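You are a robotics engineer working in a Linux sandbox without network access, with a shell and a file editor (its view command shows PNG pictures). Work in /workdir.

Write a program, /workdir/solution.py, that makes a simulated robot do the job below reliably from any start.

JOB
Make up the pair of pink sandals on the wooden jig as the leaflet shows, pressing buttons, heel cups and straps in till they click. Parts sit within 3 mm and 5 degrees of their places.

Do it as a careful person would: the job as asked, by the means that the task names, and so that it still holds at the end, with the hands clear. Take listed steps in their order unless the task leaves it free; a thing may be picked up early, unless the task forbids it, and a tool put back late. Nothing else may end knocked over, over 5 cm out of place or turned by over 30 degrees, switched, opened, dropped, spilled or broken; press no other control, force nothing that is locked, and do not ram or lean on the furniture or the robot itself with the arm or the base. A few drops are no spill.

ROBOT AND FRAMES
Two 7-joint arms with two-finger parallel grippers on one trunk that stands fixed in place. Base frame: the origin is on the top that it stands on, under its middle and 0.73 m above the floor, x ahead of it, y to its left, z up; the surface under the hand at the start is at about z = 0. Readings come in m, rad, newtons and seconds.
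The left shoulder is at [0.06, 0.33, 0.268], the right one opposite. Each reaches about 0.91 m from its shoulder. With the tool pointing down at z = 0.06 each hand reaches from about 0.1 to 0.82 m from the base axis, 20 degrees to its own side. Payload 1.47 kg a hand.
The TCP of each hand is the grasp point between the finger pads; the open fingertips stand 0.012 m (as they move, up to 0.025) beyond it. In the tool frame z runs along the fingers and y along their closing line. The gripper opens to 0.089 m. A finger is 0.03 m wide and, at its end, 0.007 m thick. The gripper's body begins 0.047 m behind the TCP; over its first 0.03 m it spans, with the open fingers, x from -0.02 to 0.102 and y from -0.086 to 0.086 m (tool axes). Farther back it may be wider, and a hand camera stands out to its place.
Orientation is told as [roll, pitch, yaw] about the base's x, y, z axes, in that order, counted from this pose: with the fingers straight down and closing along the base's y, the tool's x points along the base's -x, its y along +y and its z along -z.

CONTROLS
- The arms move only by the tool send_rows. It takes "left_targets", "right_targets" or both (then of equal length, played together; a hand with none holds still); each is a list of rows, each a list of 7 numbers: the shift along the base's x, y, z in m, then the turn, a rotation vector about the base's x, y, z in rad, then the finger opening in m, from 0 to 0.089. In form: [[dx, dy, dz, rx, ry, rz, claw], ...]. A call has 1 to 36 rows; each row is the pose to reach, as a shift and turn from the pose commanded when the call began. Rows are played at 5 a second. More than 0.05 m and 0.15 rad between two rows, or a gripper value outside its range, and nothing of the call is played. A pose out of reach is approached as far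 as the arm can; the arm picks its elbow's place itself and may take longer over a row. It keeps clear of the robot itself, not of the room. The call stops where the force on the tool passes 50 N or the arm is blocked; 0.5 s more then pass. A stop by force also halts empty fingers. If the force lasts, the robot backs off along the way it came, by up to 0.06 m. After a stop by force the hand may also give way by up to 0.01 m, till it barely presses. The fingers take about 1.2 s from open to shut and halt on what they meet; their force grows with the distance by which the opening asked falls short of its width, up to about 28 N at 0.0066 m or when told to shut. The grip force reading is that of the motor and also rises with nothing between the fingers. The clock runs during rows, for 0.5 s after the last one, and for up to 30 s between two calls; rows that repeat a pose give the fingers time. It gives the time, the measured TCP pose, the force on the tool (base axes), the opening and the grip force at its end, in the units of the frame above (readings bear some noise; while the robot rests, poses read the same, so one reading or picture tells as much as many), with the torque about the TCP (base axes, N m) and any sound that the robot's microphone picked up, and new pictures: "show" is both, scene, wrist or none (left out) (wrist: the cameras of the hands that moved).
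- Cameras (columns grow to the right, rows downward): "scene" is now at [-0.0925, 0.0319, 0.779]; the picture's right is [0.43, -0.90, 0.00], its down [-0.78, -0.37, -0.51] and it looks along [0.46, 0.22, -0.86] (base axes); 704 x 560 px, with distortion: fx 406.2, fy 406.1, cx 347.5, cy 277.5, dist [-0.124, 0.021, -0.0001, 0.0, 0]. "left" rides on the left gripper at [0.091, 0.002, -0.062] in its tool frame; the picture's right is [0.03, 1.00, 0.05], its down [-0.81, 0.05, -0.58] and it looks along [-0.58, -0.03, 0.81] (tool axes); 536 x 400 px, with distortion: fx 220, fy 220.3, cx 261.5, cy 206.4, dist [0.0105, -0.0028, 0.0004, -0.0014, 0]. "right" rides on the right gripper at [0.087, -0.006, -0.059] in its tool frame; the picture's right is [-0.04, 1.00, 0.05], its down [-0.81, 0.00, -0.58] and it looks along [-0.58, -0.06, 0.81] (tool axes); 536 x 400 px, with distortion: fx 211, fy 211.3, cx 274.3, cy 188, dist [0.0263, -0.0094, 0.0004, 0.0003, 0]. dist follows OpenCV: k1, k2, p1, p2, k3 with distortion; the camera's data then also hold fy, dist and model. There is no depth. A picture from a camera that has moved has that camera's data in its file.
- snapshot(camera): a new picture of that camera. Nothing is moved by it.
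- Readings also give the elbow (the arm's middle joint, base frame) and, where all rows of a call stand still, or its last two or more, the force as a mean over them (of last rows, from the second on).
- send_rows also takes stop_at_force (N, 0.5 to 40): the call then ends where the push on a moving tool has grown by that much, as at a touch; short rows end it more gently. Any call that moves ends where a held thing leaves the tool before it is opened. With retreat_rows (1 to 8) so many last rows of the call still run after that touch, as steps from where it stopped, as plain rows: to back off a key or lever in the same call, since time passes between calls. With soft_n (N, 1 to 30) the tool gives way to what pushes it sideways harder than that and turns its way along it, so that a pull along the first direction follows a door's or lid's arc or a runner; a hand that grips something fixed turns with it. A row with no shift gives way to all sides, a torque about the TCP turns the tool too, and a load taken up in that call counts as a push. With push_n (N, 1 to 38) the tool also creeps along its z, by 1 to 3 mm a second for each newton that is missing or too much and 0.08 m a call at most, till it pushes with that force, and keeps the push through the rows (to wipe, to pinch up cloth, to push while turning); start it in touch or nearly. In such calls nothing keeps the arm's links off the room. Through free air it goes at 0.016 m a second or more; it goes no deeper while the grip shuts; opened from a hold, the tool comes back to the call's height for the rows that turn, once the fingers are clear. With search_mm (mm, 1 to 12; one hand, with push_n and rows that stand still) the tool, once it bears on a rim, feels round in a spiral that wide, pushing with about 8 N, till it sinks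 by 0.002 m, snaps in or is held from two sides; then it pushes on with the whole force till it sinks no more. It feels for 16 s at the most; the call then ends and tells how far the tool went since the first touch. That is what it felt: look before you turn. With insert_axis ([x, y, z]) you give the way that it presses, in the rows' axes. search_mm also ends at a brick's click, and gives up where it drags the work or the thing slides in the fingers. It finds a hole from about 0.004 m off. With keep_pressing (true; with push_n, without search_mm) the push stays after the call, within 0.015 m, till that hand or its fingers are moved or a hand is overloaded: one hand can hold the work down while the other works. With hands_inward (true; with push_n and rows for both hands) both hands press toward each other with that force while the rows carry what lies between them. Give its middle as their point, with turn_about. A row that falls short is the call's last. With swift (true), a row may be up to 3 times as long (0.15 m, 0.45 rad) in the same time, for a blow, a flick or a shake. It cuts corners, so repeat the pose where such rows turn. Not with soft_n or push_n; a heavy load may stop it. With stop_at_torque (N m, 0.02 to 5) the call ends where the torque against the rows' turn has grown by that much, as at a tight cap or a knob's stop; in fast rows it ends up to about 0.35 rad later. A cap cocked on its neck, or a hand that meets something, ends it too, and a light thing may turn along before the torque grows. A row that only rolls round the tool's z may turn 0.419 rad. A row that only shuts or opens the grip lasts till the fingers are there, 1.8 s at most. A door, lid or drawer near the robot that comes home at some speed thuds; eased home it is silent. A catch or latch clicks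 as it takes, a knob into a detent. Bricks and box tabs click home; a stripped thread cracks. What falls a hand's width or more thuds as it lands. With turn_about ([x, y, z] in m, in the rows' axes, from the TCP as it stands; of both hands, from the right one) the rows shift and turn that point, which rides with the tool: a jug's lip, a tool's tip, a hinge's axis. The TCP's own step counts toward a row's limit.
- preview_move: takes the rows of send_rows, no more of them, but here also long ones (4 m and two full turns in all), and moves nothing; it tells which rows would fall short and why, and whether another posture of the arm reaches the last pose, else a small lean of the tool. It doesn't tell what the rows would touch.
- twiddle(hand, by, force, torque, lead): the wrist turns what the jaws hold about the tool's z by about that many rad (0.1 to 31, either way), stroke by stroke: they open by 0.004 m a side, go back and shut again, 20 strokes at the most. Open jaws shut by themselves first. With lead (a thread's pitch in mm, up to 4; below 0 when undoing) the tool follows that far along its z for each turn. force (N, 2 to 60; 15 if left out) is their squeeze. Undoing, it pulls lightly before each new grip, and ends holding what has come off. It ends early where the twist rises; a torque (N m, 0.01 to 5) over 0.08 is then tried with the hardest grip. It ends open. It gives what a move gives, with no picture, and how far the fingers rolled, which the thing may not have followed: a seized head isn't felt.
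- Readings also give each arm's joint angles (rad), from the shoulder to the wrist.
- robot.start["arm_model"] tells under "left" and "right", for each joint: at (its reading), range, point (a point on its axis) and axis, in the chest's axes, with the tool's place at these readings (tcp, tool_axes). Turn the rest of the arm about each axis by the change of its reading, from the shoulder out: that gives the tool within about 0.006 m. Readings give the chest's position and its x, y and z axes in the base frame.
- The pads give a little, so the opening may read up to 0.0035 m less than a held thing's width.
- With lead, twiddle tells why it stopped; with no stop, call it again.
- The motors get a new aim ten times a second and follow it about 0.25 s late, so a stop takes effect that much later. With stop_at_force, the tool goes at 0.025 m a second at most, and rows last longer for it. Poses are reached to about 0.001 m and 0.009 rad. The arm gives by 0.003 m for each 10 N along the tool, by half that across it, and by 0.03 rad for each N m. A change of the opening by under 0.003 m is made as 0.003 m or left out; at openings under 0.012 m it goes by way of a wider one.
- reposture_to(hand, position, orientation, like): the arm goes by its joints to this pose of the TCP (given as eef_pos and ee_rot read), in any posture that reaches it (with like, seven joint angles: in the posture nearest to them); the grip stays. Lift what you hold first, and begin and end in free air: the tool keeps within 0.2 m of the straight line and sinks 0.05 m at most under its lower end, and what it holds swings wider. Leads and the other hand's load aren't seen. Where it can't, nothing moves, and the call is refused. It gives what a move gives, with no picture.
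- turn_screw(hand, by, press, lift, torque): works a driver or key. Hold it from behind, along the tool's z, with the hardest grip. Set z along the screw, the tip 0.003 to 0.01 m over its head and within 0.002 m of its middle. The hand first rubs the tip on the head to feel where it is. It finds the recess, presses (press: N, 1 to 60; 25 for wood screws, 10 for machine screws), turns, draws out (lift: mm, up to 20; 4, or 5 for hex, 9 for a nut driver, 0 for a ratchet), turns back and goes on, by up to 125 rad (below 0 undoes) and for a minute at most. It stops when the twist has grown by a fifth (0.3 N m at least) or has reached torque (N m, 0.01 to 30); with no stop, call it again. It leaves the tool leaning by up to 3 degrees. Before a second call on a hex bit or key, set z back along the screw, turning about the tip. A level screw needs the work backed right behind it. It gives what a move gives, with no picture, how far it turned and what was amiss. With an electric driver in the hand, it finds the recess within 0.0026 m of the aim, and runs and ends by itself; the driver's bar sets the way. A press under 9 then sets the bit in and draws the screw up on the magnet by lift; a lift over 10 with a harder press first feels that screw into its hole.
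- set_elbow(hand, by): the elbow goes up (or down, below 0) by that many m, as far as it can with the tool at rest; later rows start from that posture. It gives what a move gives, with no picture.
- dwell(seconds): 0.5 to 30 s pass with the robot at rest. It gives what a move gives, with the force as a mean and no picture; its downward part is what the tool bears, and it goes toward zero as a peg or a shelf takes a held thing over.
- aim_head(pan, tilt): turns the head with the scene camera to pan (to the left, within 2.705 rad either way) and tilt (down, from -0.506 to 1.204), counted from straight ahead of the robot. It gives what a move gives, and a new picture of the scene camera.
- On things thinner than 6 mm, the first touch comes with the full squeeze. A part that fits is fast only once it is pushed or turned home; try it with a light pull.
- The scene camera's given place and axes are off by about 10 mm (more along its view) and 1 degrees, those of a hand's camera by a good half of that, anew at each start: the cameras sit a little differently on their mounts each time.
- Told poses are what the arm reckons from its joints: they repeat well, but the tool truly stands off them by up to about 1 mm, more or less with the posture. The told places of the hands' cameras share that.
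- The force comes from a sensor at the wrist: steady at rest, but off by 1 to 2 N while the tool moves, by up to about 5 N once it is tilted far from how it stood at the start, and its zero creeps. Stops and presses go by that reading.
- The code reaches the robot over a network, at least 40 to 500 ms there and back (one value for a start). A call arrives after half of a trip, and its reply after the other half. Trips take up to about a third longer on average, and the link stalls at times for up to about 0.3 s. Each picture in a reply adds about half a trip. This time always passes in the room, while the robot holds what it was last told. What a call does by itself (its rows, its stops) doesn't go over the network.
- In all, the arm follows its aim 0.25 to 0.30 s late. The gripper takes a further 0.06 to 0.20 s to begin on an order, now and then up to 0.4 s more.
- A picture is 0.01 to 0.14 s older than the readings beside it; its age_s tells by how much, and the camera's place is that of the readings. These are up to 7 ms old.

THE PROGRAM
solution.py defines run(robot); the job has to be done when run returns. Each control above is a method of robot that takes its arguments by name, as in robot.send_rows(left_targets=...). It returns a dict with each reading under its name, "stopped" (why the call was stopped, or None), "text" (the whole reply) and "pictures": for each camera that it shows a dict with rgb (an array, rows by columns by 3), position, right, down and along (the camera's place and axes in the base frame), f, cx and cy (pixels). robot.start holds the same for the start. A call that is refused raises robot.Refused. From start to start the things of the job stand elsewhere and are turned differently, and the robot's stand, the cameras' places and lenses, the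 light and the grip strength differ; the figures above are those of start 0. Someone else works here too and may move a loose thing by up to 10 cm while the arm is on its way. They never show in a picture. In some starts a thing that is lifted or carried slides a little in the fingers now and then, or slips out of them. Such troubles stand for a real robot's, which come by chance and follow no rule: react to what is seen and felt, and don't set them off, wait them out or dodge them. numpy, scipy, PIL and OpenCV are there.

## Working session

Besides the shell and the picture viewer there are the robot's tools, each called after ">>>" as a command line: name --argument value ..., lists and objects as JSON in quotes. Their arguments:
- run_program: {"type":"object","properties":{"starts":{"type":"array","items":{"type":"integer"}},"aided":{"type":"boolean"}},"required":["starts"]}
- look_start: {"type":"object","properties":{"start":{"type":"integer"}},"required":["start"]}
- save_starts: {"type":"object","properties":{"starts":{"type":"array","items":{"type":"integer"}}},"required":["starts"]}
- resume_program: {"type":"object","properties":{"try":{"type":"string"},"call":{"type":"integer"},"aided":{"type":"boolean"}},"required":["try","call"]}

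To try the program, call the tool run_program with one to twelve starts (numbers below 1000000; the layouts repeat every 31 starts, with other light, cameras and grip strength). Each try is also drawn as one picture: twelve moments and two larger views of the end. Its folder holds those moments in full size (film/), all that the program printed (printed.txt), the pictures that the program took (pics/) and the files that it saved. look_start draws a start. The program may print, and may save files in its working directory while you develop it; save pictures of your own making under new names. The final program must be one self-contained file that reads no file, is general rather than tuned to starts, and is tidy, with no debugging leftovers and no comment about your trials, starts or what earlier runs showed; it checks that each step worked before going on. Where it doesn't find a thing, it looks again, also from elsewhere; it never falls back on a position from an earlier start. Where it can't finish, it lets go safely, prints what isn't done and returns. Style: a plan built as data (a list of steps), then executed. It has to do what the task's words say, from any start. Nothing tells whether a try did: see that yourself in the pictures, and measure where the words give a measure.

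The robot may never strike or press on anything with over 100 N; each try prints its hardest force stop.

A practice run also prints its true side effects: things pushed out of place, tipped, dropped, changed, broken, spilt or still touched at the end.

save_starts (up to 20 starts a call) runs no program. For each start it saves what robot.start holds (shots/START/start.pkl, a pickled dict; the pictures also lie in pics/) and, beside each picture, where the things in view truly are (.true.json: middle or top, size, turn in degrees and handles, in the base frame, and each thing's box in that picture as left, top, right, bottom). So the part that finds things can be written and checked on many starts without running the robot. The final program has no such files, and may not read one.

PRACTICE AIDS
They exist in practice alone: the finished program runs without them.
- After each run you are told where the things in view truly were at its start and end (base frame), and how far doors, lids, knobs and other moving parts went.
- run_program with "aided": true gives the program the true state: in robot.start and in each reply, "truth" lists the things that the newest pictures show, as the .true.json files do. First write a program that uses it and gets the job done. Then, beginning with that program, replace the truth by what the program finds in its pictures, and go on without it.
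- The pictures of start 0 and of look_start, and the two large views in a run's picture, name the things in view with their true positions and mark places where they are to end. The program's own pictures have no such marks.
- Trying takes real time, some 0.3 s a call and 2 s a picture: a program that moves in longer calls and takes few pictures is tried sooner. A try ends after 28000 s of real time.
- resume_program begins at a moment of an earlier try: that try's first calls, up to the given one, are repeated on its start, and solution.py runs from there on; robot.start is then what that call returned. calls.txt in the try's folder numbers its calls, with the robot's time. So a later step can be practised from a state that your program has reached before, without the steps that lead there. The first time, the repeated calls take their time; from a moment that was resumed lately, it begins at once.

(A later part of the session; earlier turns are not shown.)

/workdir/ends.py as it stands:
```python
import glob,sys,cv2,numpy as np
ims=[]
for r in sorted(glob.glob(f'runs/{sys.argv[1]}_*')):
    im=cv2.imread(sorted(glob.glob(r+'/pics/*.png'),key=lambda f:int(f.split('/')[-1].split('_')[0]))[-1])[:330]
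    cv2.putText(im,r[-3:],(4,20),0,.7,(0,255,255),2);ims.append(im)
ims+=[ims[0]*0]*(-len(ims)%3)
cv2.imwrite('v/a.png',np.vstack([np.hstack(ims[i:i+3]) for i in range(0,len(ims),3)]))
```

>>> run_program --starts '[242,243,244,245,246,247,248,249,250,251,252,253]'

```text
start 242: the program ran to its end; ended at 1245 s after 985 calls; force stops 0; side effects: none; picture: runs/087_start242/film.png
truly, at the start (base frame, m): left black outsole middle [0.336, 0.181, 0.008], turned 26.0 degrees; left cork midsole middle [0.357, 0.296, -0.003], turned -8.0 degrees; left cream footbed middle [0.2, -0.383, -0.005], turned 165.0 degrees; right black outsole middle [0.303, -0.196, 0.008], turned -15.0 degrees; right cork midsole middle [0.234, -0.282, -0.003], turned -15.0 degrees; right cream footbed middle [0.295, 0.407, -0.005], turned 173.0 degrees; teal cushion button middle [0.223, 0.03, -0.005], turned -40.0 degrees; teal cushion button middle [0.183, -0.063, -0.005], turned 30.0 degrees; pink heel cup middle [0.101, 0.173, 0.01], turned 8.0 degrees; pink buckle strap middle [0.612, 0.221, 0.0], turned 156.0 degrees; pink flower strap middle [0.588, 0.341, 0.0], turned 180.0 degrees; teal cushion button middle [0.167, 0.083, -0.005], turned -38.0 degrees; teal cushion button middle [0.258, -0.034, -0.005], turned -95.0 degrees; pink heel cup middle [0.581, -0.308, 0.01], turned -42.0 degrees; pink buckle strap middle [0.43, -0.292, 0.02], turned -8.0 degrees; pink flower strap middle [0.567, -0.462, 0.0], turned -47.0 degrees
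truly, at the end (base frame, m): left black outsole middle [0.392, 0.047, 0.021], turned -8.0 degrees; left cork midsole middle [0.392, 0.047, 0.019], turned -8.0 degrees; left cream footbed middle [0.392, 0.047, 0.029], turned -8.0 degrees; right black outsole middle [0.377, -0.062, 0.021], turned -8.0 degrees; right cork midsole middle [0.377, -0.062, 0.019], turned -8.0 degrees; right cream footbed middle [0.377, -0.061, 0.029], turned -7.0 degrees; teal cushion button middle [0.408, 0.045, 0.038], turned -135.0 degrees; teal cushion button middle [0.323, -0.054, 0.038], turned 112.0 degrees; pink heel cup middle [0.339, 0.055, 0.045], turned -8.0 degrees; pink buckle strap middle [0.386, 0.051, 0.05], turned -8.0 degrees; pink flower strap middle [0.43, 0.042, 0.045], turned -8.0 degrees; teal cushion button middle [0.338, 0.055, 0.038], turned 4.0 degrees; teal cushion button middle [0.394, -0.064, 0.038], turned 161.0 degrees; pink heel cup middle [0.323, -0.055, 0.045], turned -7.0 degrees; pink buckle strap middle [0.37, -0.063, 0.05], turned -7.0 degrees; pink flower strap middle [0.415, -0.066, 0.045], turned -8.0 degrees
Setback: the outsole doesn't sit on its seat
Setback: the flower strap doesn't sit on its seat
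A button may have sprung loose where the fingers can't get at it.
A button may have sprung loose where the fingers can't get at it.
Both sandals are made up.

start 243: the program ran to its end; ended at 1117 s after 840 calls; force stops 0; side effects: none; picture: runs/087_start243/film.png
truly, at the start (base frame, m): left black outsole middle [0.245, 0.654, 0.016], turned 8.0 degrees; left cork midsole middle [0.164, 0.738, 0.004], turned 9.0 degrees; left cream footbed middle [0.278, 0.061, 0.002], turned -139.0 degrees; right black outsole middle [0.286, 0.296, 0.016], turned 1.0 degrees; right cork midsole middle [0.299, 0.188, 0.004], turned 12.0 degrees; right cream footbed middle [0.202, 0.856, 0.002], turned -178.0 degrees; teal cushion button middle [0.006, 0.525, 0.002], turned 21.0 degrees; teal cushion button middle [0.15, 0.561, 0.002], turned -7.0 degrees; pink heel cup middle [0.064, 0.513, 0.019], turned 19.0 degrees; pink buckle strap middle [0.491, 0.824, 0.007], turned -32.0 degrees; pink flower strap middle [0.376, 0.853, 0.023], turned 6.0 degrees; teal cushion button middle [0.076, 0.624, 0.002], turned -138.0 degrees; teal cushion button middle [0.151, 0.442, 0.002], turned 55.0 degrees; pink heel cup middle [0.429, 0.298, 0.023], turned 6.0 degrees; pink buckle strap middle [0.443, 0.214, 0.029], turned 6.0 degrees; pink flower strap middle [0.571, 0.21, 0.008], turned -48.0 degrees
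truly, at the end (base frame, m): left black outsole middle [0.322, 0.539, 0.03], turned 6.0 degrees; left cork midsole middle [0.322, 0.539, 0.028], turned 7.0 degrees; left cream footbed middle [0.322, 0.539, 0.039], turned 7.0 degrees; right black outsole middle [0.335, 0.416, 0.03], turned 6.0 degrees; right cork midsole middle [0.335, 0.417, 0.028], turned 6.0 degrees; right cream footbed middle [0.335, 0.416, 0.039], turned 6.0 degrees; teal cushion button middle [0.354, 0.418, 0.049], turned 156.0 degrees; teal cushion button middle [0.341, 0.542, 0.049], turned 61.0 degrees; pink heel cup middle [0.263, 0.533, 0.057], turned 7.0 degrees; pink buckle strap middle [0.314, 0.542, 0.063], turned 7.0 degrees; pink flower strap middle [0.365, 0.544, 0.057], turned 7.0 degrees; teal cushion button middle [0.263, 0.533, 0.049], turned 179.0 degrees; teal cushion button middle [0.276, 0.41, 0.049], turned 4.0 degrees; pink heel cup middle [0.276, 0.41, 0.057], turned 6.0 degrees; pink buckle strap middle [0.328, 0.413, 0.063], turned 6.0 degrees; pink flower strap middle [0.378, 0.421, 0.057], turned 6.0 degrees
Setback: the fingers didn't close on the button
Both sandals are made up.

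start 244: the program ran to its end; ended at 1995 s after 1574 calls; force stops 0; side effects: none; picture: runs/087_start244/film.png
truly, at the start (base frame, m): left black outsole middle [0.433, 0.44, 0.013], turned -23.0 degrees; left cork midsole middle [0.298, 0.004, 0.001], turned 167.0 degrees; left cream footbed middle [0.48, 0.616, -0.001], turned -26.0 degrees; right black outsole middle [0.291, 0.101, 0.013], turned -23.0 degrees; right cork midsole middle [0.458, 0.529, 0.001], turned 163.0 degrees; right cream footbed middle [0.278, -0.098, -0.001], turned 10.0 degrees; teal cushion button middle [0.3, 0.461, -0.001], turned -19.0 degrees; teal cushion button middle [0.182, 0.265, -0.001], turned 148.0 degrees; pink heel cup middle [0.583, 0.416, 0.02], turned -13.0 degrees; pink buckle strap middle [0.607, 0.497, 0.026], turned -13.0 degrees; pink flower strap middle [0.741, 0.479, 0.005], turned 164.0 degrees; teal cushion button middle [0.314, 0.189, -0.001], turned 161.0 degrees; teal cushion button middle [0.261, 0.294, -0.001], turned 139.0 degrees; pink heel cup middle [0.54, -0.114, 0.016], turned 164.0 degrees; pink buckle strap middle [0.484, -0.039, 0.026], turned -13.0 degrees; pink flower strap middle [0.463, -0.129, 0.02], turned -13.0 degrees
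truly, at the end (base frame, m): left black outsole middle [0.475, 0.307, 0.027], turned -13.0 degrees; left cork midsole middle [0.475, 0.307, 0.025], turned -13.0 degrees; left cream footbed middle [0.474, 0.307, 0.036], turned -13.0 degrees; right black outsole middle [0.448, 0.189, 0.027], turned -14.0 degrees; right cork midsole middle [0.448, 0.188, 0.025], turned -13.0 degrees; right cream footbed middle [0.447, 0.189, 0.036], turned -13.0 degrees; teal cushion button middle [0.417, 0.321, 0.046], turned -113.0 degrees; teal cushion button middle [0.465, 0.184, 0.046], turned -139.0 degrees; pink heel cup middle [0.417, 0.321, 0.054], turned -13.0 degrees; pink buckle strap middle [0.468, 0.312, 0.06], turned 167.0 degrees; pink flower strap middle [0.516, 0.297, 0.054], turned -12.0 degrees; teal cushion button middle [0.39, 0.202, 0.046], turned -153.0 degrees; teal cushion button middle [0.493, 0.303, 0.046], turned 165.0 degrees; pink heel cup middle [0.39, 0.202, 0.054], turned -13.0 degrees; pink buckle strap middle [0.439, 0.187, 0.06], turned -13.0 degrees; pink flower strap middle [0.489, 0.18, 0.054], turned -13.0 degrees
Setback: the footbed or something beside it stopped the fingers
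Setback: the footbed doesn't sit on its seat
Setback: a sandal can't be made out on the jig
Setback: the footbed didn't go onto its seat
Setback: the footbed wasn't where it was expected
Setback: the footbed has slid too deep between the fingers
Setback: the footbed wasn't where it was expected
Setback: the footbed has slid too deep between the fingers
Setback: a sandal doesn't stay between the pins
Setback: the footbed had to be pushed into the open
Setback: a sandal doesn't stay between the pins
Setback: the footbed didn't go onto its seat
Both sandals are made up.

start 245: the program ran to its end; ended at 1515 s after 966 calls; force stops 0; side effects: none; picture: runs/087_start245/film.png
truly, at the start (base frame, m): left black outsole middle [0.389, 0.482, 0.015], turned 9.0 degrees; left cork midsole middle [0.417, 0.595, 0.003], turned -22.0 degrees; left cream footbed middle [0.489, 0.717, 0.0], turned -90.0 degrees; right black outsole middle [0.361, 0.122, 0.015], turned -18.0 degrees; right cork midsole middle [0.347, 0.018, 0.003], turned -15.0 degrees; right cream footbed middle [0.239, -0.081, 0.0], turned -27.0 degrees; teal cushion button middle [0.266, 0.314, 0.001], turned -49.0 degrees; teal cushion button middle [0.211, 0.129, 0.001], turned 147.0 degrees; pink heel cup middle [0.723, 0.535, 0.017], turned -15.0 degrees; pink buckle strap middle [0.711, 0.644, 0.006], turned 158.0 degrees; pink flower strap middle [0.611, 0.654, 0.022], turned -9.0 degrees; teal cushion button middle [0.17, 0.25, 0.001], turned -22.0 degrees; teal cushion button middle [0.242, 0.281, 0.001], turned 15.0 degrees; pink heel cup middle [0.626, 0.005, 0.017], turned 132.0 degrees; pink buckle strap middle [0.328, 0.327, 0.006], turned 78.0 degrees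; pink flower strap middle [0.11, 0.175, 0.006], turned 66.0 degrees
truly, at the end (base frame, m): left black outsole middle [0.476, 0.366, 0.029], turned -9.0 degrees; left cork midsole middle [0.476, 0.366, 0.027], turned -9.0 degrees; left cream footbed middle [0.476, 0.366, 0.038], turned -10.0 degrees; right black outsole middle [0.457, 0.243, 0.029], turned -9.0 degrees; right cork midsole middle [0.457, 0.243, 0.027], turned -9.0 degrees; right cream footbed middle [0.457, 0.243, 0.038], turned -9.0 degrees; teal cushion button middle [0.416, 0.377, 0.048], turned -97.0 degrees; teal cushion button middle [0.397, 0.252, 0.048], turned -89.0 degrees; pink heel cup middle [0.417, 0.377, 0.057], turned -10.0 degrees; pink buckle strap middle [0.469, 0.371, 0.062], turned -10.0 degrees; pink flower strap middle [0.519, 0.359, 0.057], turned 170.0 degrees; teal cushion button middle [0.495, 0.363, 0.048], turned -149.0 degrees; teal cushion button middle [0.476, 0.239, 0.048], turned -48.0 degrees; pink heel cup middle [0.397, 0.252, 0.057], turned -9.0 degrees; pink buckle strap middle [0.449, 0.241, 0.062], turned -9.0 degrees; pink flower strap middle [0.5, 0.237, 0.057], turned -9.0 degrees
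Setback: the button wasn't where it was expected
Both sandals are made up.

start 246: the program ran to its end; ended at 1435 s after 1073 calls; force stops 0; side effects: none; picture: runs/087_start246/film.png
truly, at the start (base frame, m): left black outsole middle [0.237, 0.232, 0.013], turned 11.0 degrees; left cork midsole middle [0.318, 0.331, 0.002], turned -21.0 degrees; left cream footbed middle [0.256, -0.238, 0.0], turned -15.0 degrees; right black outsole middle [0.282, -0.111, 0.013], turned -27.0 degrees; right cork midsole middle [0.21, -0.331, 0.002], turned -13.0 degrees; right cream footbed middle [0.352, 0.448, 0.0], turned 2.0 degrees; teal cushion button middle [0.079, 0.031, 0.0], turned 151.0 degrees; pink heel cup middle [0.466, 0.252, 0.019], turned -5.0 degrees; pink buckle strap middle [0.478, 0.329, 0.024], turned -5.0 degrees; pink flower strap middle [0.562, 0.388, 0.005], turned -164.0 degrees; teal cushion button middle [0.167, 0.148, 0.0], turned -22.0 degrees; teal cushion button middle [0.228, -0.02, 0.0], turned 7.0 degrees; pink heel cup middle [0.432, -0.141, 0.019], turned -5.0 degrees; pink buckle strap middle [0.114, -0.167, 0.004], turned 95.0 degrees; pink flower strap middle [0.346, -0.363, 0.005], turned -9.0 degrees; sandal leaflet middle [0.602, 0.042, 0.119], turned -95.0 degrees
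truly, at the end (base frame, m): left black outsole middle [0.374, 0.119, 0.026], turned -4.0 degrees; left cork midsole middle [0.374, 0.118, 0.024], turned -4.0 degrees; left cream footbed middle [0.374, 0.119, 0.034], turned -4.0 degrees; right black outsole middle [0.364, 0.005, 0.026], turned -6.0 degrees; right cork midsole middle [0.364, 0.005, 0.024], turned -6.0 degrees; right cream footbed middle [0.364, 0.005, 0.034], turned -6.0 degrees; teal cushion button middle [0.381, 0.003, 0.043], turned -11.0 degrees; teal cushion button middle [0.392, 0.118, 0.043], turned 135.0 degrees; pink heel cup middle [0.319, 0.123, 0.051], turned -3.0 degrees; pink buckle strap middle [0.367, 0.122, 0.056], turned -4.0 degrees; pink flower strap middle [0.414, 0.116, 0.051], turned 176.0 degrees; teal cushion button middle [0.319, 0.123, 0.043], turned -63.0 degrees; teal cushion button middle [0.309, 0.01, 0.043], turned -111.0 degrees; pink heel cup middle [0.309, 0.01, 0.051], turned -6.0 degrees; pink buckle strap middle [0.357, 0.003, 0.056], turned -6.0 degrees; pink flower strap middle [0.403, 0.001, 0.051], turned -6.0 degrees
Setback: stopped in row 5 (right hand): the held thing left the tool; the commanded pose is now the measured one
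Setback: the outsole wasn't where it was expected
Setback: stopped in row 7 (left hand): the held thing left the tool; the commanded pose is now the measured one
Both sandals are made up.

start 247: the program ran to its end; ended at 1622 s after 993 calls; force stops 0; side effects: none; picture: runs/087_start247/film.png
truly, at the start (base frame, m): left black outsole middle [0.202, 0.432, 0.01], turned -6.0 degrees; left cork midsole middle [0.237, -0.107, -0.002], turned -25.0 degrees; left cream footbed middle [0.455, 0.648, -0.004], turned -4.0 degrees; right black outsole middle [0.21, 0.266, 0.01], turned -112.0 degrees; right cork midsole middle [0.335, 0.009, -0.002], turned 168.0 degrees; right cream footbed middle [0.419, 0.549, -0.004], turned 170.0 degrees; teal cushion button middle [0.359, 0.097, -0.004], turned -67.0 degrees; teal cushion button middle [0.223, 0.503, -0.004], turned 138.0 degrees; pink heel cup middle [0.496, 0.431, 0.013], turned -122.0 degrees; pink buckle strap middle [0.616, 0.681, 0.001], turned 136.0 degrees; pink flower strap middle [0.765, 0.54, 0.002], turned -100.0 degrees; teal cushion button middle [0.287, 0.268, -0.004], turned 50.0 degrees; teal cushion button middle [0.082, 0.162, -0.004], turned 39.0 degrees; pink heel cup middle [0.487, 0.056, 0.018], turned -14.0 degrees; pink buckle strap middle [0.282, 0.141, 0.001], turned 127.0 degrees; pink flower strap middle [0.529, -0.142, 0.002], turned -87.0 degrees
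truly, at the end (base frame, m): left black outsole middle [0.468, 0.319, 0.025], turned -13.0 degrees; left cork midsole middle [0.469, 0.319, 0.022], turned -13.0 degrees; left cream footbed middle [0.468, 0.319, 0.034], turned -13.0 degrees; right black outsole middle [0.438, 0.197, 0.025], turned -13.0 degrees; right cork midsole middle [0.438, 0.197, 0.022], turned -14.0 degrees; right cream footbed middle [0.439, 0.197, 0.034], turned -13.0 degrees; teal cushion button middle [0.379, 0.21, 0.044], turned 50.0 degrees; teal cushion button middle [0.409, 0.333, 0.044], turned -3.0 degrees; pink heel cup middle [0.409, 0.333, 0.053], turned -13.0 degrees; pink buckle strap middle [0.462, 0.324, 0.058], turned -12.0 degrees; pink flower strap middle [0.511, 0.309, 0.053], turned -12.0 degrees; teal cushion button middle [0.487, 0.315, 0.044], turned 175.0 degrees; teal cushion button middle [0.457, 0.192, 0.044], turned -126.0 degrees; pink heel cup middle [0.38, 0.21, 0.053], turned -13.0 degrees; pink buckle strap middle [0.431, 0.195, 0.058], turned -13.0 degrees; pink flower strap middle [0.482, 0.187, 0.053], turned 167.0 degrees
Setback: stopped in row 1 (left hand): the held thing left the tool; the commanded pose is now the measured one
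Setback: stopped in row 13 (left hand): the held thing left the tool; the commanded pose is now the measured one
Both sandals are made up.

start 248: the program ran to its end; ended at 1059 s after 824 calls; force stops 0; side effects: none; picture: runs/087_start248/film.png
truly, at the start (base frame, m): left black outsole middle [0.429, 0.542, 0.018], turned 6.0 degrees; left cork midsole middle [0.391, 0.685, 0.006], turned -22.0 degrees; left cream footbed middle [0.473, 0.764, 0.004], turned 152.0 degrees; right black outsole middle [0.363, 0.195, 0.018], turned -11.0 degrees; right cork midsole middle [0.33, 0.114, 0.006], turned -13.0 degrees; right cream footbed middle [0.244, 0.019, 0.004], turned 138.0 degrees; teal cushion button middle [0.253, 0.498, 0.005], turned -126.0 degrees; teal cushion button middle [0.271, 0.614, 0.005], turned 86.0 degrees; pink heel cup middle [0.565, 0.539, 0.026], turned -10.0 degrees; pink buckle strap middle [0.279, 0.418, 0.01], turned 22.0 degrees; pink flower strap middle [0.71, 0.637, 0.01], turned -37.0 degrees; teal cushion button middle [0.297, 0.351, 0.005], turned 119.0 degrees; teal cushion button middle [0.218, 0.448, 0.005], turned -137.0 degrees; pink heel cup middle [0.152, 0.277, 0.021], turned 123.0 degrees; pink buckle strap middle [0.574, 0.068, 0.01], turned 164.0 degrees; pink flower strap middle [0.583, -0.034, 0.01], turned 38.0 degrees
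truly, at the end (base frame, m): left black outsole middle [0.463, 0.425, 0.033], turned -11.0 degrees; left cork midsole middle [0.463, 0.425, 0.03], turned -11.0 degrees; left cream footbed middle [0.464, 0.425, 0.041], turned -11.0 degrees; right black outsole middle [0.44, 0.306, 0.033], turned -10.0 degrees; right cork midsole middle [0.44, 0.306, 0.03], turned -9.0 degrees; right cream footbed middle [0.44, 0.306, 0.041], turned -9.0 degrees; teal cushion button middle [0.482, 0.422, 0.051], turned 69.0 degrees; teal cushion button middle [0.405, 0.436, 0.051], turned -111.0 degrees; pink heel cup middle [0.406, 0.436, 0.059], turned -11.0 degrees; pink buckle strap middle [0.458, 0.429, 0.065], turned -11.0 degrees; pink flower strap middle [0.506, 0.416, 0.059], turned -11.0 degrees; teal cushion button middle [0.381, 0.315, 0.051], turned 65.0 degrees; teal cushion button middle [0.458, 0.303, 0.051], turned -54.0 degrees; pink heel cup middle [0.382, 0.315, 0.059], turned -9.0 degrees; pink buckle strap middle [0.432, 0.304, 0.065], turned -9.0 degrees; pink flower strap middle [0.482, 0.3, 0.059], turned 170.0 degrees
Both sandals are made up.

start 249: the program ran to its end; ended at 1509 s after 883 calls; force stops 0; side effects: none; picture: runs/087_start249/film.png
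truly, at the start (base frame, m): left black outsole middle [0.365, 0.506, 0.016], turned -3.0 degrees; left cork midsole middle [0.256, -0.053, 0.003], turned -176.0 degrees; left cream footbed middle [0.459, 0.723, 0.001], turned -17.0 degrees; right black outsole middle [0.291, 0.192, 0.016], turned -11.0 degrees; right cork midsole middle [0.346, 0.08, 0.003], turned -3.0 degrees; right cream footbed middle [0.433, 0.602, 0.001], turned 141.0 degrees; teal cushion button middle [0.27, 0.397, 0.001], turned 48.0 degrees; teal cushion button middle [0.19, 0.251, 0.001], turned 32.0 degrees; pink heel cup middle [0.564, 0.503, 0.023], turned -9.0 degrees; pink buckle strap middle [0.646, 0.606, 0.024], turned 14.0 degrees; pink flower strap middle [0.6, 0.681, 0.023], turned -9.0 degrees; teal cushion button middle [0.178, 0.131, 0.001], turned -163.0 degrees; teal cushion button middle [0.293, 0.44, 0.001], turned 129.0 degrees; pink heel cup middle [0.262, 0.287, 0.018], turned 168.0 degrees; pink buckle strap middle [0.641, 0.033, 0.006], turned 33.0 degrees; pink flower strap middle [0.622, -0.081, 0.007], turned 141.0 degrees
truly, at the end (base frame, m): left black outsole middle [0.464, 0.392, 0.03], turned -9.0 degrees; left cork midsole middle [0.464, 0.392, 0.028], turned -9.0 degrees; left cream footbed middle [0.464, 0.392, 0.039], turned -9.0 degrees; right black outsole middle [0.444, 0.268, 0.03], turned -10.0 degrees; right cork midsole middle [0.443, 0.269, 0.028], turned -10.0 degrees; right cream footbed middle [0.443, 0.268, 0.039], turned -10.0 degrees; teal cushion button middle [0.483, 0.39, 0.049], turned -6.0 degrees; teal cushion button middle [0.462, 0.265, 0.049], turned 89.0 degrees; pink heel cup middle [0.404, 0.402, 0.058], turned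 -9.0 degrees; pink buckle strap middle [0.457, 0.396, 0.064], turned -9.0 degrees; pink flower strap middle [0.507, 0.385, 0.058], turned -9.0 degrees; teal cushion button middle [0.383, 0.278, 0.049], turned 96.0 degrees; teal cushion button middle [0.404, 0.402, 0.049], turned 113.0 degrees; pink heel cup middle [0.383, 0.279, 0.058], turned -10.0 degrees; pink buckle strap middle [0.435, 0.266, 0.064], turned 170.0 degrees; pink flower strap middle [0.487, 0.261, 0.058], turned 169.0 degrees
Setback: the midsole or something beside it stopped the fingers
Both sandals are made up.

start 250: the program ran to its end; ended at 989 s after 807 calls; force stops 0; side effects: none; picture: runs/087_start250/film.png
truly, at the start (base frame, m): left black outsole middle [0.327, 0.253, 0.008], turned -10.0 degrees; left cork midsole middle [0.299, -0.208, -0.003], turned -2.0 degrees; left cream footbed middle [0.397, 0.479, -0.005], turned -4.0 degrees; right black outsole middle [0.296, -0.108, 0.008], turned 10.0 degrees; right cork midsole middle [0.384, 0.376, -0.003], turned -34.0 degrees; right cream footbed middle [0.284, -0.313, -0.005], turned -8.0 degrees; teal cushion button middle [0.194, 0.08, -0.005], turned -41.0 degrees; teal cushion button middle [0.144, -0.129, -0.005], turned 73.0 degrees; pink heel cup middle [0.521, 0.266, 0.015], turned -9.0 degrees; pink buckle strap middle [0.627, 0.329, -0.001], turned -122.0 degrees; pink flower strap middle [0.552, 0.431, 0.015], turned -9.0 degrees; teal cushion button middle [0.24, 0.026, -0.005], turned -68.0 degrees; teal cushion button middle [0.133, -0.001, -0.005], turned -35.0 degrees; pink heel cup middle [0.461, -0.12, 0.015], turned -9.0 degrees; pink buckle strap middle [0.571, -0.288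, -0.001], turned 104.0 degrees; pink flower strap middle [0.486, -0.319, 0.0], turned 163.0 degrees
truly, at the end (base frame, m): left black outsole middle [0.42, 0.142, 0.021], turned -9.0 degrees; left cork midsole middle [0.419, 0.142, 0.019], turned -9.0 degrees; left cream footbed middle [0.419, 0.142, 0.03], turned -9.0 degrees; right black outsole middle [0.403, 0.028, 0.021], turned -10.0 degrees; right cork midsole middle [0.403, 0.028, 0.019], turned -10.0 degrees; right cream footbed middle [0.403, 0.028, 0.03], turned -10.0 degrees; teal cushion button middle [0.364, 0.151, 0.039], turned 155.0 degrees; teal cushion button middle [0.348, 0.037, 0.039], turned -47.0 degrees; pink heel cup middle [0.364, 0.151, 0.047], turned -9.0 degrees; pink buckle strap middle [0.413, 0.146, 0.052], turned -8.0 degrees; pink flower strap middle [0.46, 0.135, 0.047], turned -9.0 degrees; teal cushion button middle [0.437, 0.14, 0.039], turned -170.0 degrees; teal cushion button middle [0.42, 0.025, 0.039], turned -114.0 degrees; pink heel cup middle [0.348, 0.037, 0.047], turned -10.0 degrees; pink buckle strap middle [0.396, 0.026, 0.052], turned -10.0 degrees; pink flower strap middle [0.443, 0.021, 0.047], turned -10.0 degrees
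Both sandals are made up.

start 251: the program ran to its end; ended at 1416 s after 910 calls; force stops 0; side effects: none; picture: runs/087_start251/film.png
truly, at the start (base frame, m): left black outsole middle [0.32, 0.229, 0.015], turned -157.0 degrees; left cork midsole middle [0.18, 0.684, 0.004], turned -156.0 degrees; left cream footbed middle [0.196, 0.807, 0.002], turned -4.0 degrees; right black outsole middle [0.278, 0.57, 0.015], turned 168.0 degrees; right cork midsole middle [0.323, 0.131, 0.004], turned 4.0 degrees; right cream footbed middle [0.267, -0.007, 0.002], turned 12.0 degrees; teal cushion button middle [0.242, 0.437, 0.002], turned 74.0 degrees; teal cushion button middle [0.125, 0.199, 0.002], turned 171.0 degrees; pink heel cup middle [0.445, 0.608, 0.022], turned 4.0 degrees; pink buckle strap middle [0.517, 0.821, 0.007], turned 21.0 degrees; pink flower strap middle [0.559, 0.72, 0.007], turned -144.0 degrees; teal cushion button middle [0.242, 0.34, 0.002], turned -41.0 degrees; teal cushion button middle [0.189, 0.467, 0.002], turned 167.0 degrees; pink heel cup middle [0.576, 0.139, 0.018], turned -16.0 degrees; pink buckle strap middle [0.185, 0.138, 0.007], turned -90.0 degrees; pink flower strap middle [0.64, 0.049, 0.007], turned 138.0 degrees
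truly, at the end (base frame, m): left black outsole middle [0.373, 0.47, 0.029], turned 4.0 degrees; left cork midsole middle [0.373, 0.471, 0.027], turned 4.0 degrees; left cream footbed middle [0.373, 0.47, 0.038], turned 4.0 degrees; right black outsole middle [0.381, 0.352, 0.029], turned 4.0 degrees; right cork midsole middle [0.381, 0.352, 0.027], turned 4.0 degrees; right cream footbed middle [0.381, 0.352, 0.038], turned 4.0 degrees; teal cushion button middle [0.391, 0.472, 0.047], turned 118.0 degrees; teal cushion button middle [0.323, 0.347, 0.047], turned 133.0 degrees; pink heel cup middle [0.315, 0.466, 0.056], turned 4.0 degrees; pink buckle strap middle [0.365, 0.473, 0.061], turned 4.0 degrees; pink flower strap middle [0.414, 0.473, 0.056], turned 5.0 degrees; teal cushion button middle [0.399, 0.353, 0.047], turned -123.0 degrees; teal cushion button middle [0.315, 0.467, 0.047], turned -179.0 degrees; pink heel cup middle [0.323, 0.347, 0.056], turned 4.0 degrees; pink buckle strap middle [0.374, 0.348, 0.061], turned 4.0 degrees; pink flower strap middle [0.422, 0.355, 0.056], turned 4.0 degrees
Both sandals are made up.

start 252: the program ran to its end; ended at 1346 s after 942 calls; force stops 0; side effects: none; picture: runs/087_start252/film.png
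truly, at the start (base frame, m): left black outsole middle [0.347, -0.035, 0.012], turned 3.0 degrees; left cork midsole middle [0.207, 0.393, 0.0], turned 15.0 degrees; left cream footbed middle [0.246, 0.506, -0.002], turned 21.0 degrees; right black outsole middle [0.285, 0.295, 0.012], turned -170.0 degrees; right cork midsole middle [0.317, -0.169, 0.0], turned 9.0 degrees; right cream footbed middle [0.355, -0.26, -0.002], turned -8.0 degrees; teal cushion button middle [0.176, 0.152, -0.002], turned 59.0 degrees; teal cushion button middle [0.226, 0.163, -0.002], turned 55.0 degrees; pink heel cup middle [0.419, 0.344, 0.019], turned 9.0 degrees; pink buckle strap middle [0.468, 0.511, 0.003], turned -12.0 degrees; pink flower strap middle [0.396, 0.515, 0.019], turned 9.0 degrees; teal cushion button middle [0.166, 0.225, -0.002], turned -63.0 degrees; teal cushion button middle [0.071, 0.215, -0.002], turned 110.0 degrees; pink heel cup middle [0.596, -0.092, 0.014], turned 117.0 degrees; pink buckle strap middle [0.183, -0.05, 0.003], turned -151.0 degrees; pink flower strap middle [0.61, -0.217, 0.004], turned 171.0 degrees
truly, at the end (base frame, m): left black outsole middle [0.361, 0.199, 0.026], turned 9.0 degrees; left cork midsole middle [0.361, 0.199, 0.023], turned 9.0 degrees; left cream footbed middle [0.361, 0.199, 0.034], turned 9.0 degrees; right black outsole middle [0.38, 0.081, 0.026], turned 9.0 degrees; right cork midsole middle [0.38, 0.081, 0.023], turned 9.0 degrees; right cream footbed middle [0.38, 0.08, 0.034], turned 9.0 degrees; teal cushion button middle [0.323, 0.071, 0.044], turned 50.0 degrees; teal cushion button middle [0.398, 0.083, 0.044], turned -30.0 degrees; pink heel cup middle [0.304, 0.191, 0.052], turned 9.0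 degrees; pink buckle strap middle [0.354, 0.201, 0.057], turned 9.0 degrees; pink flower strap middle [0.402, 0.205, 0.052], turned 9.0 degrees; teal cushion button middle [0.304, 0.19, 0.044], turned -3.0 degrees; teal cushion button middle [0.379, 0.202, 0.044], turned 173.0 degrees; pink heel cup middle [0.324, 0.071, 0.052], turned 9.0 degrees; pink buckle strap middle [0.374, 0.076, 0.057], turned 9.0 degrees; pink flower strap middle [0.422, 0.087, 0.052], turned 9.0 degrees
Setback: the fingers didn't close on the midsole
Both sandals are made up.

start 253: the program ran to its end; ended at 1360 s after 1038 calls; force stops 0; side effects: none; picture: runs/087_start253/film.png
truly, at the start (base frame, m): left black outsole middle [0.334, 0.156, 0.011], turned -13.0 degrees; left cork midsole middle [0.338, 0.272, 0.0], turned 11.0 degrees; left cream footbed middle [0.35, 0.379, -0.002], turned -18.0 degrees; right black outsole middle [0.244, -0.197, 0.011], turned -18.0 degrees; right cork midsole middle [0.137, -0.019, 0.0], turned -111.0 degrees; right cream footbed middle [0.234, -0.369, -0.002], turned -20.0 degrees; teal cushion button middle [0.147, 0.116, -0.002], turned 88.0 degrees; teal cushion button middle [0.164, 0.283, -0.002], turned -115.0 degrees; pink heel cup middle [0.722, 0.269, 0.013], turned 72.0 degrees; pink buckle strap middle [0.624, 0.207, 0.003], turned -174.0 degrees; pink flower strap middle [0.547, 0.313, 0.018], turned -13.0 degrees; teal cushion button middle [0.185, -0.261, -0.002], turned -156.0 degrees; teal cushion button middle [0.256, -0.046, -0.002], turned 108.0 degrees; pink heel cup middle [0.457, -0.366, 0.013], turned -49.0 degrees; pink buckle strap middle [0.534, -0.444, 0.003], turned -174.0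 degrees; pink flower strap middle [0.292, -0.289, 0.003], turned -161.0 degrees
truly, at the end (base frame, m): left black outsole middle [0.397, 0.034, 0.024], turned -12.0 degrees; left cork midsole middle [0.397, 0.034, 0.022], turned -12.0 degrees; left cream footbed middle [0.397, 0.034, 0.033], turned -12.0 degrees; right black outsole middle [0.372, -0.078, 0.024], turned -13.0 degrees; right cork midsole middle [0.372, -0.077, 0.022], turned -13.0 degrees; right cream footbed middle [0.373, -0.077, 0.033], turned -13.0 degrees; teal cushion button middle [0.414, 0.031, 0.042], turned 52.0 degrees; teal cushion button middle [0.342, 0.046, 0.042], turned -91.0 degrees; pink heel cup middle [0.342, 0.046, 0.05], turned -12.0 degrees; pink buckle strap middle [0.391, 0.039, 0.055], turned -12.0 degrees; pink flower strap middle [0.436, 0.026, 0.05], turned 169.0 degrees; teal cushion button middle [0.318, -0.066, 0.042], turned -23.0 degrees; teal cushion button middle [0.389, -0.082, 0.042], turned -23.0 degrees; pink heel cup middle [0.318, -0.066, 0.05], turned -12.0 degrees; pink buckle strap middle [0.366, -0.079, 0.055], turned -13.0 degrees; pink flower strap middle [0.412, -0.086, 0.05], turned -13.0 degrees
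Setback: stopped in row 8 (right hand): the held thing left the tool; the commanded pose is now the measured one
Setback: stopped in row 15 (left hand): the held thing left the tool; the commanded pose is now the measured one
Setback: stopped in row 8 (left hand): the held thing left the tool; the commanded pose is now the measured one
Both sandals are made up.
```

```bash
cd /workdir; python ends.py 087; cat pm.py pc.py; ls runs/087_start242/pics | tail -45 | tr '\n' ' '; cat runs/087_start242/printed.txt
```

```text
# pm.py RUN cols scale from to [step] : mosaic of the program's pictures
import sys,glob,os,cv2,numpy as np
run,cols,sc,a,b=sys.argv[1],int(sys.argv[2]),float(sys.argv[3]),int(sys.argv[4]),int(sys.argv[5]);st=int(sys.argv[6]) if len(sys.argv)>6 else 1
fs=sorted((int(os.path.basename(f).split('_')[0]),f) for f in glob.glob(f'runs/{run}/pics/*.png'));ims=[]
for n,f in [x for x in fs if a<=x[0]<=b][::st]:
    im=cv2.resize(cv2.imread(f),(int(536*sc),int(400*sc)),interpolation=cv2.INTER_AREA);im=(255*(im/255)**.75).astype('u1');cv2.putText(im,os.path.basename(f)[:-4],(4,16),0,.55,(0,255,255),2);ims.append(im)
ims+=[ims[0]*0]*(-len(ims)%cols);cv2.imwrite('v/a.png',np.vstack([np.hstack(ims[i:i+cols]) for i in range(0,len(ims),cols)]));print(len(ims))
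# pc.py RUN from to : calls.txt between two picture numbers
import sys,glob,os,json
run=sys.argv[1];L=[l.split() for l in open(f'runs/{run}/calls.txt')]
fs=sorted((int(os.path.basename(f).split('_')[0]),f) for f in glob.glob(f'runs/{run}/pics/*.json'));fs=[x for x in fs if x[0]]
k=0;on=False
for l in L:
    if l[3]=='snapshot':
        n,f=fs[k];k+=1;on=int(sys.argv[2])<=n<=int(sys.argv[3])
        if on: d=json.load(open(f));print('\n',l[0],l[1],'PIC',os.path.basename(f)[:-5],d['position'],d['along'],end=' | ')
    elif on: print(l[0],l[1],l[3][:4],end='; ')
848_left.png 852_left.json 852_left.png 861_left.json 861_left.png 865_left.json 865_left.png 867_left.json 867_left.png 873_left.json 873_left.png 878_left.json 878_left.png 887_left.json 887_left.png 896_left.json 896_left.png 900_left.json 900_left.png 904_left.json 904_left.png 908_left.json 908_left.png 912_left.json 912_left.png 916_left.json 916_left.png 920_left.json 920_left.png 955_right.json 955_right.png 964_right.json 964_right.png 967_right.json 967_right.png 973_right.json 973_right.png 980_left.json 980_left.png 989_left.json 989_left.png 992_left.json 992_left.png 994_left.json 994_left.png Setback: the outsole doesn't sit on its seat
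Setback: the flower strap doesn't sit on its seat
A button may have sprung loose where the fingers can't get at it.
A button may have sprung loose where the fingers can't get at it.
Both sandals are made up.
```

View /workdir/v/a.png

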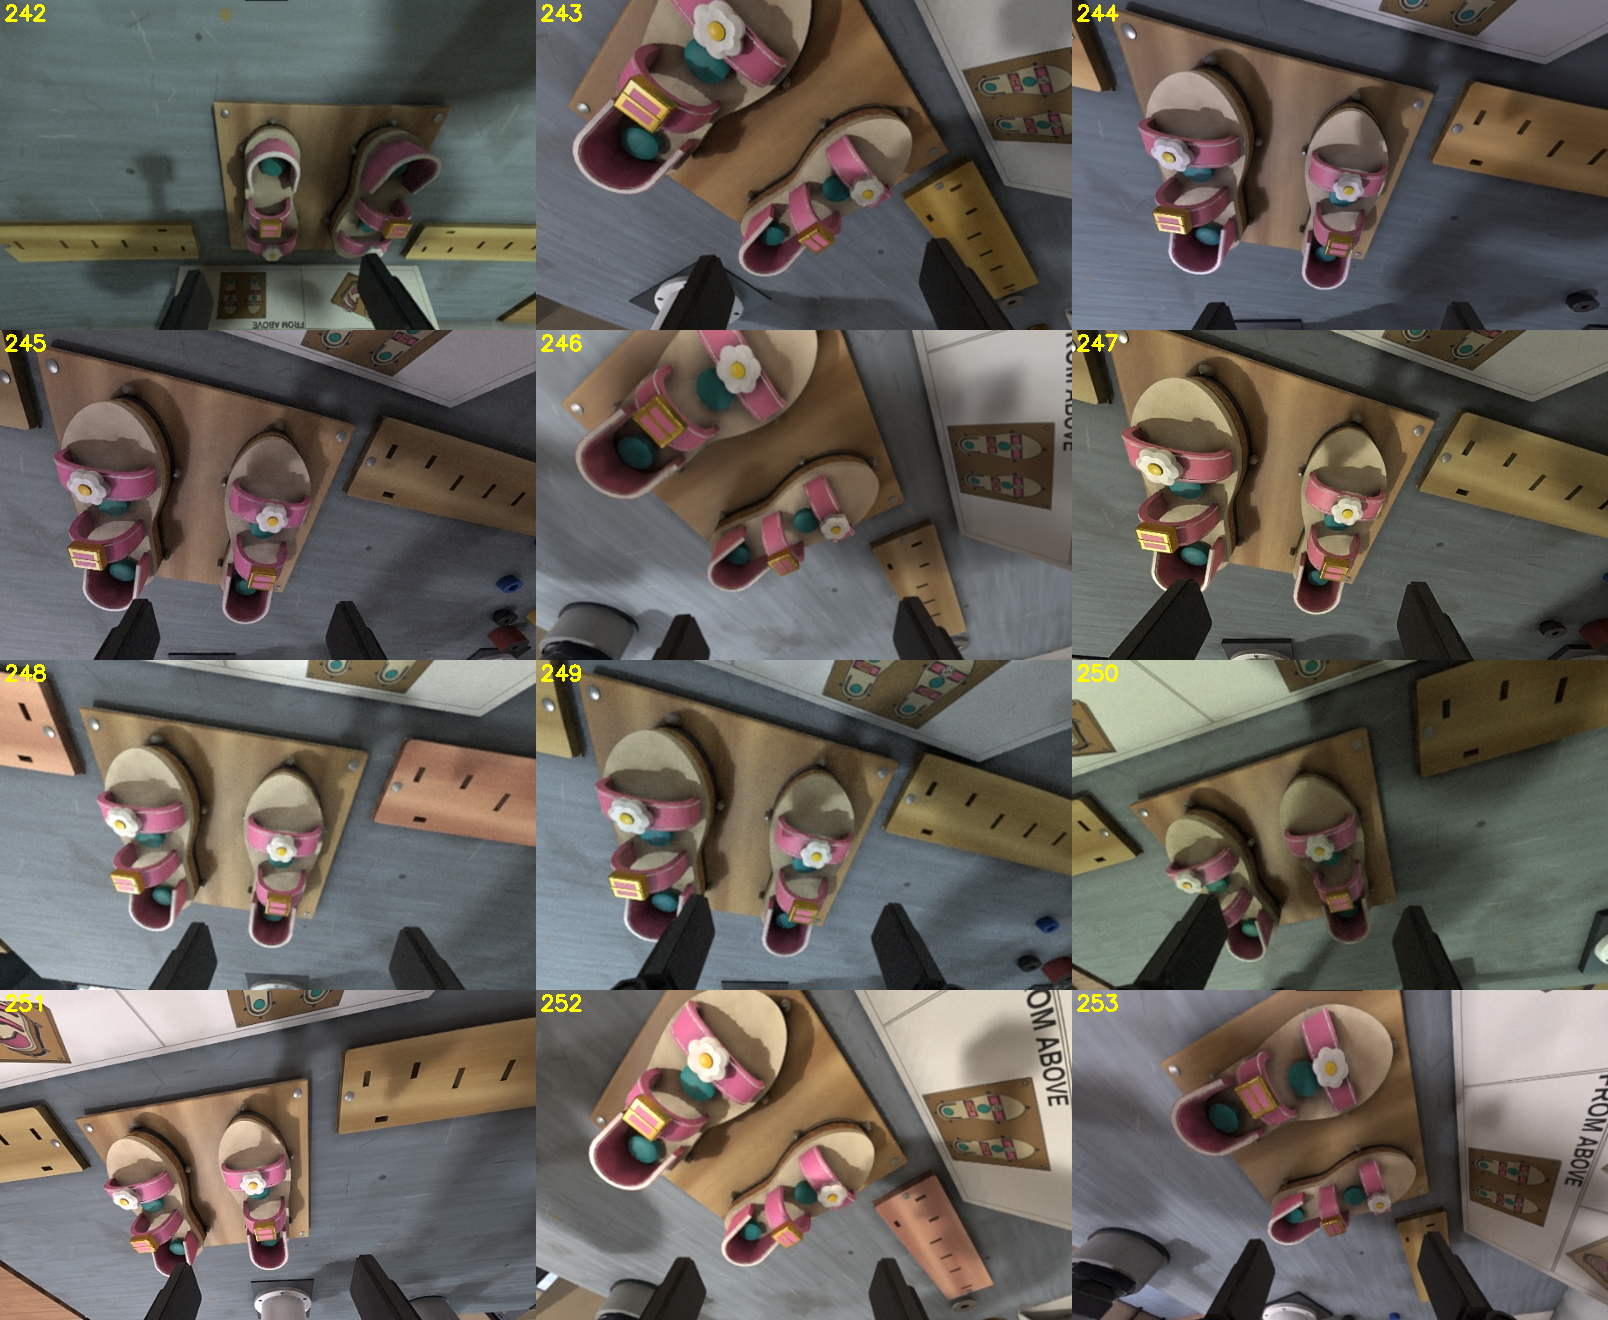

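```bash
cd /workdir && cmp solution.py final_087.py && echo same && wc solution.py && ls runs | tail -15 && ls runs/087_start242 && cat runs/087_start242/printed.txt | head -80
```

```text
same
  2189  14835 118842 solution.py
086_start222
086_start224
086_start226
087_start242
087_start243
087_start244
087_start245
087_start246
087_start247
087_start248
087_start249
087_start250
087_start251
087_start252
087_start253
calls.txt
film
film.png
pics
printed.txt
solution.py
Setback: the outsole doesn't sit on its seat
Setback: the flower strap doesn't sit on its seat
A button may have sprung loose where the fingers can't get at it.
A button may have sprung loose where the fingers can't get at it.
Both sandals are made up.
```

```bash
cd /workdir && cat runs/087_start244/printed.txt | head -80; cat pm.py; cat pc.py; ls src dev
```

```text
Setback: the footbed or something beside it stopped the fingers
Setback: the footbed doesn't sit on its seat
Setback: a sandal can't be made out on the jig
Setback: the footbed didn't go onto its seat
Setback: the footbed wasn't where it was expected
Setback: the footbed has slid too deep between the fingers
Setback: the footbed wasn't where it was expected
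Setback: the footbed has slid too deep between the fingers
Setback: a sandal doesn't stay between the pins
Setback: the footbed had to be pushed into the open
Setback: a sandal doesn't stay between the pins
Setback: the footbed didn't go onto its seat
Both sandals are made up.
# pm.py RUN cols scale from to [step] : mosaic of the program's pictures
import sys,glob,os,cv2,numpy as np
run,cols,sc,a,b=sys.argv[1],int(sys.argv[2]),float(sys.argv[3]),int(sys.argv[4]),int(sys.argv[5]);st=int(sys.argv[6]) if len(sys.argv)>6 else 1
fs=sorted((int(os.path.basename(f).split('_')[0]),f) for f in glob.glob(f'runs/{run}/pics/*.png'));ims=[]
for n,f in [x for x in fs if a<=x[0]<=b][::st]:
    im=cv2.resize(cv2.imread(f),(int(536*sc),int(400*sc)),interpolation=cv2.INTER_AREA);im=(255*(im/255)**.75).astype('u1');cv2.putText(im,os.path.basename(f)[:-4],(4,16),0,.55,(0,255,255),2);ims.append(im)
ims+=[ims[0]*0]*(-len(ims)%cols);cv2.imwrite('v/a.png',np.vstack([np.hstack(ims[i:i+cols]) for i in range(0,len(ims),cols)]));print(len(ims))
# pc.py RUN from to : calls.txt between two picture numbers
import sys,glob,os,json
run=sys.argv[1];L=[l.split() for l in open(f'runs/{run}/calls.txt')]
fs=sorted((int(os.path.basename(f).split('_')[0]),f) for f in glob.glob(f'runs/{run}/pics/*.json'));fs=[x for x in fs if x[0]]
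k=0;on=False
for l in L:
    if l[3]=='snapshot':
        n,f=fs[k];k+=1;on=int(sys.argv[2])<=n<=int(sys.argv[3])
        if on: d=json.load(open(f));print('\n',l[0],l[1],'PIC',os.path.basename(f)[:-5],d['position'],d['along'],end=' | ')
    elif on: print(l[0],l[1],l[3][:4],end='; ')
dev:
again.py
cyc.py
cyc2.py
cyc3.py
cyc4.py
cyc5.py
data.py
first.py
full.py
held.py
mech.py
mech2.py
model.py
near.py
peek.py
probe.py
rec.py
replay.py
s231.py
stack.py
stack2.py
state.py
survey.py
sw.py
wig.py

src:
00_head.py
10_mesh.py
11_shapes.py
20_arm.py
25_view.py
30_fit.py
40_find.py
50_bench.py
60_plan.py
70_work.py
90_run.py
```

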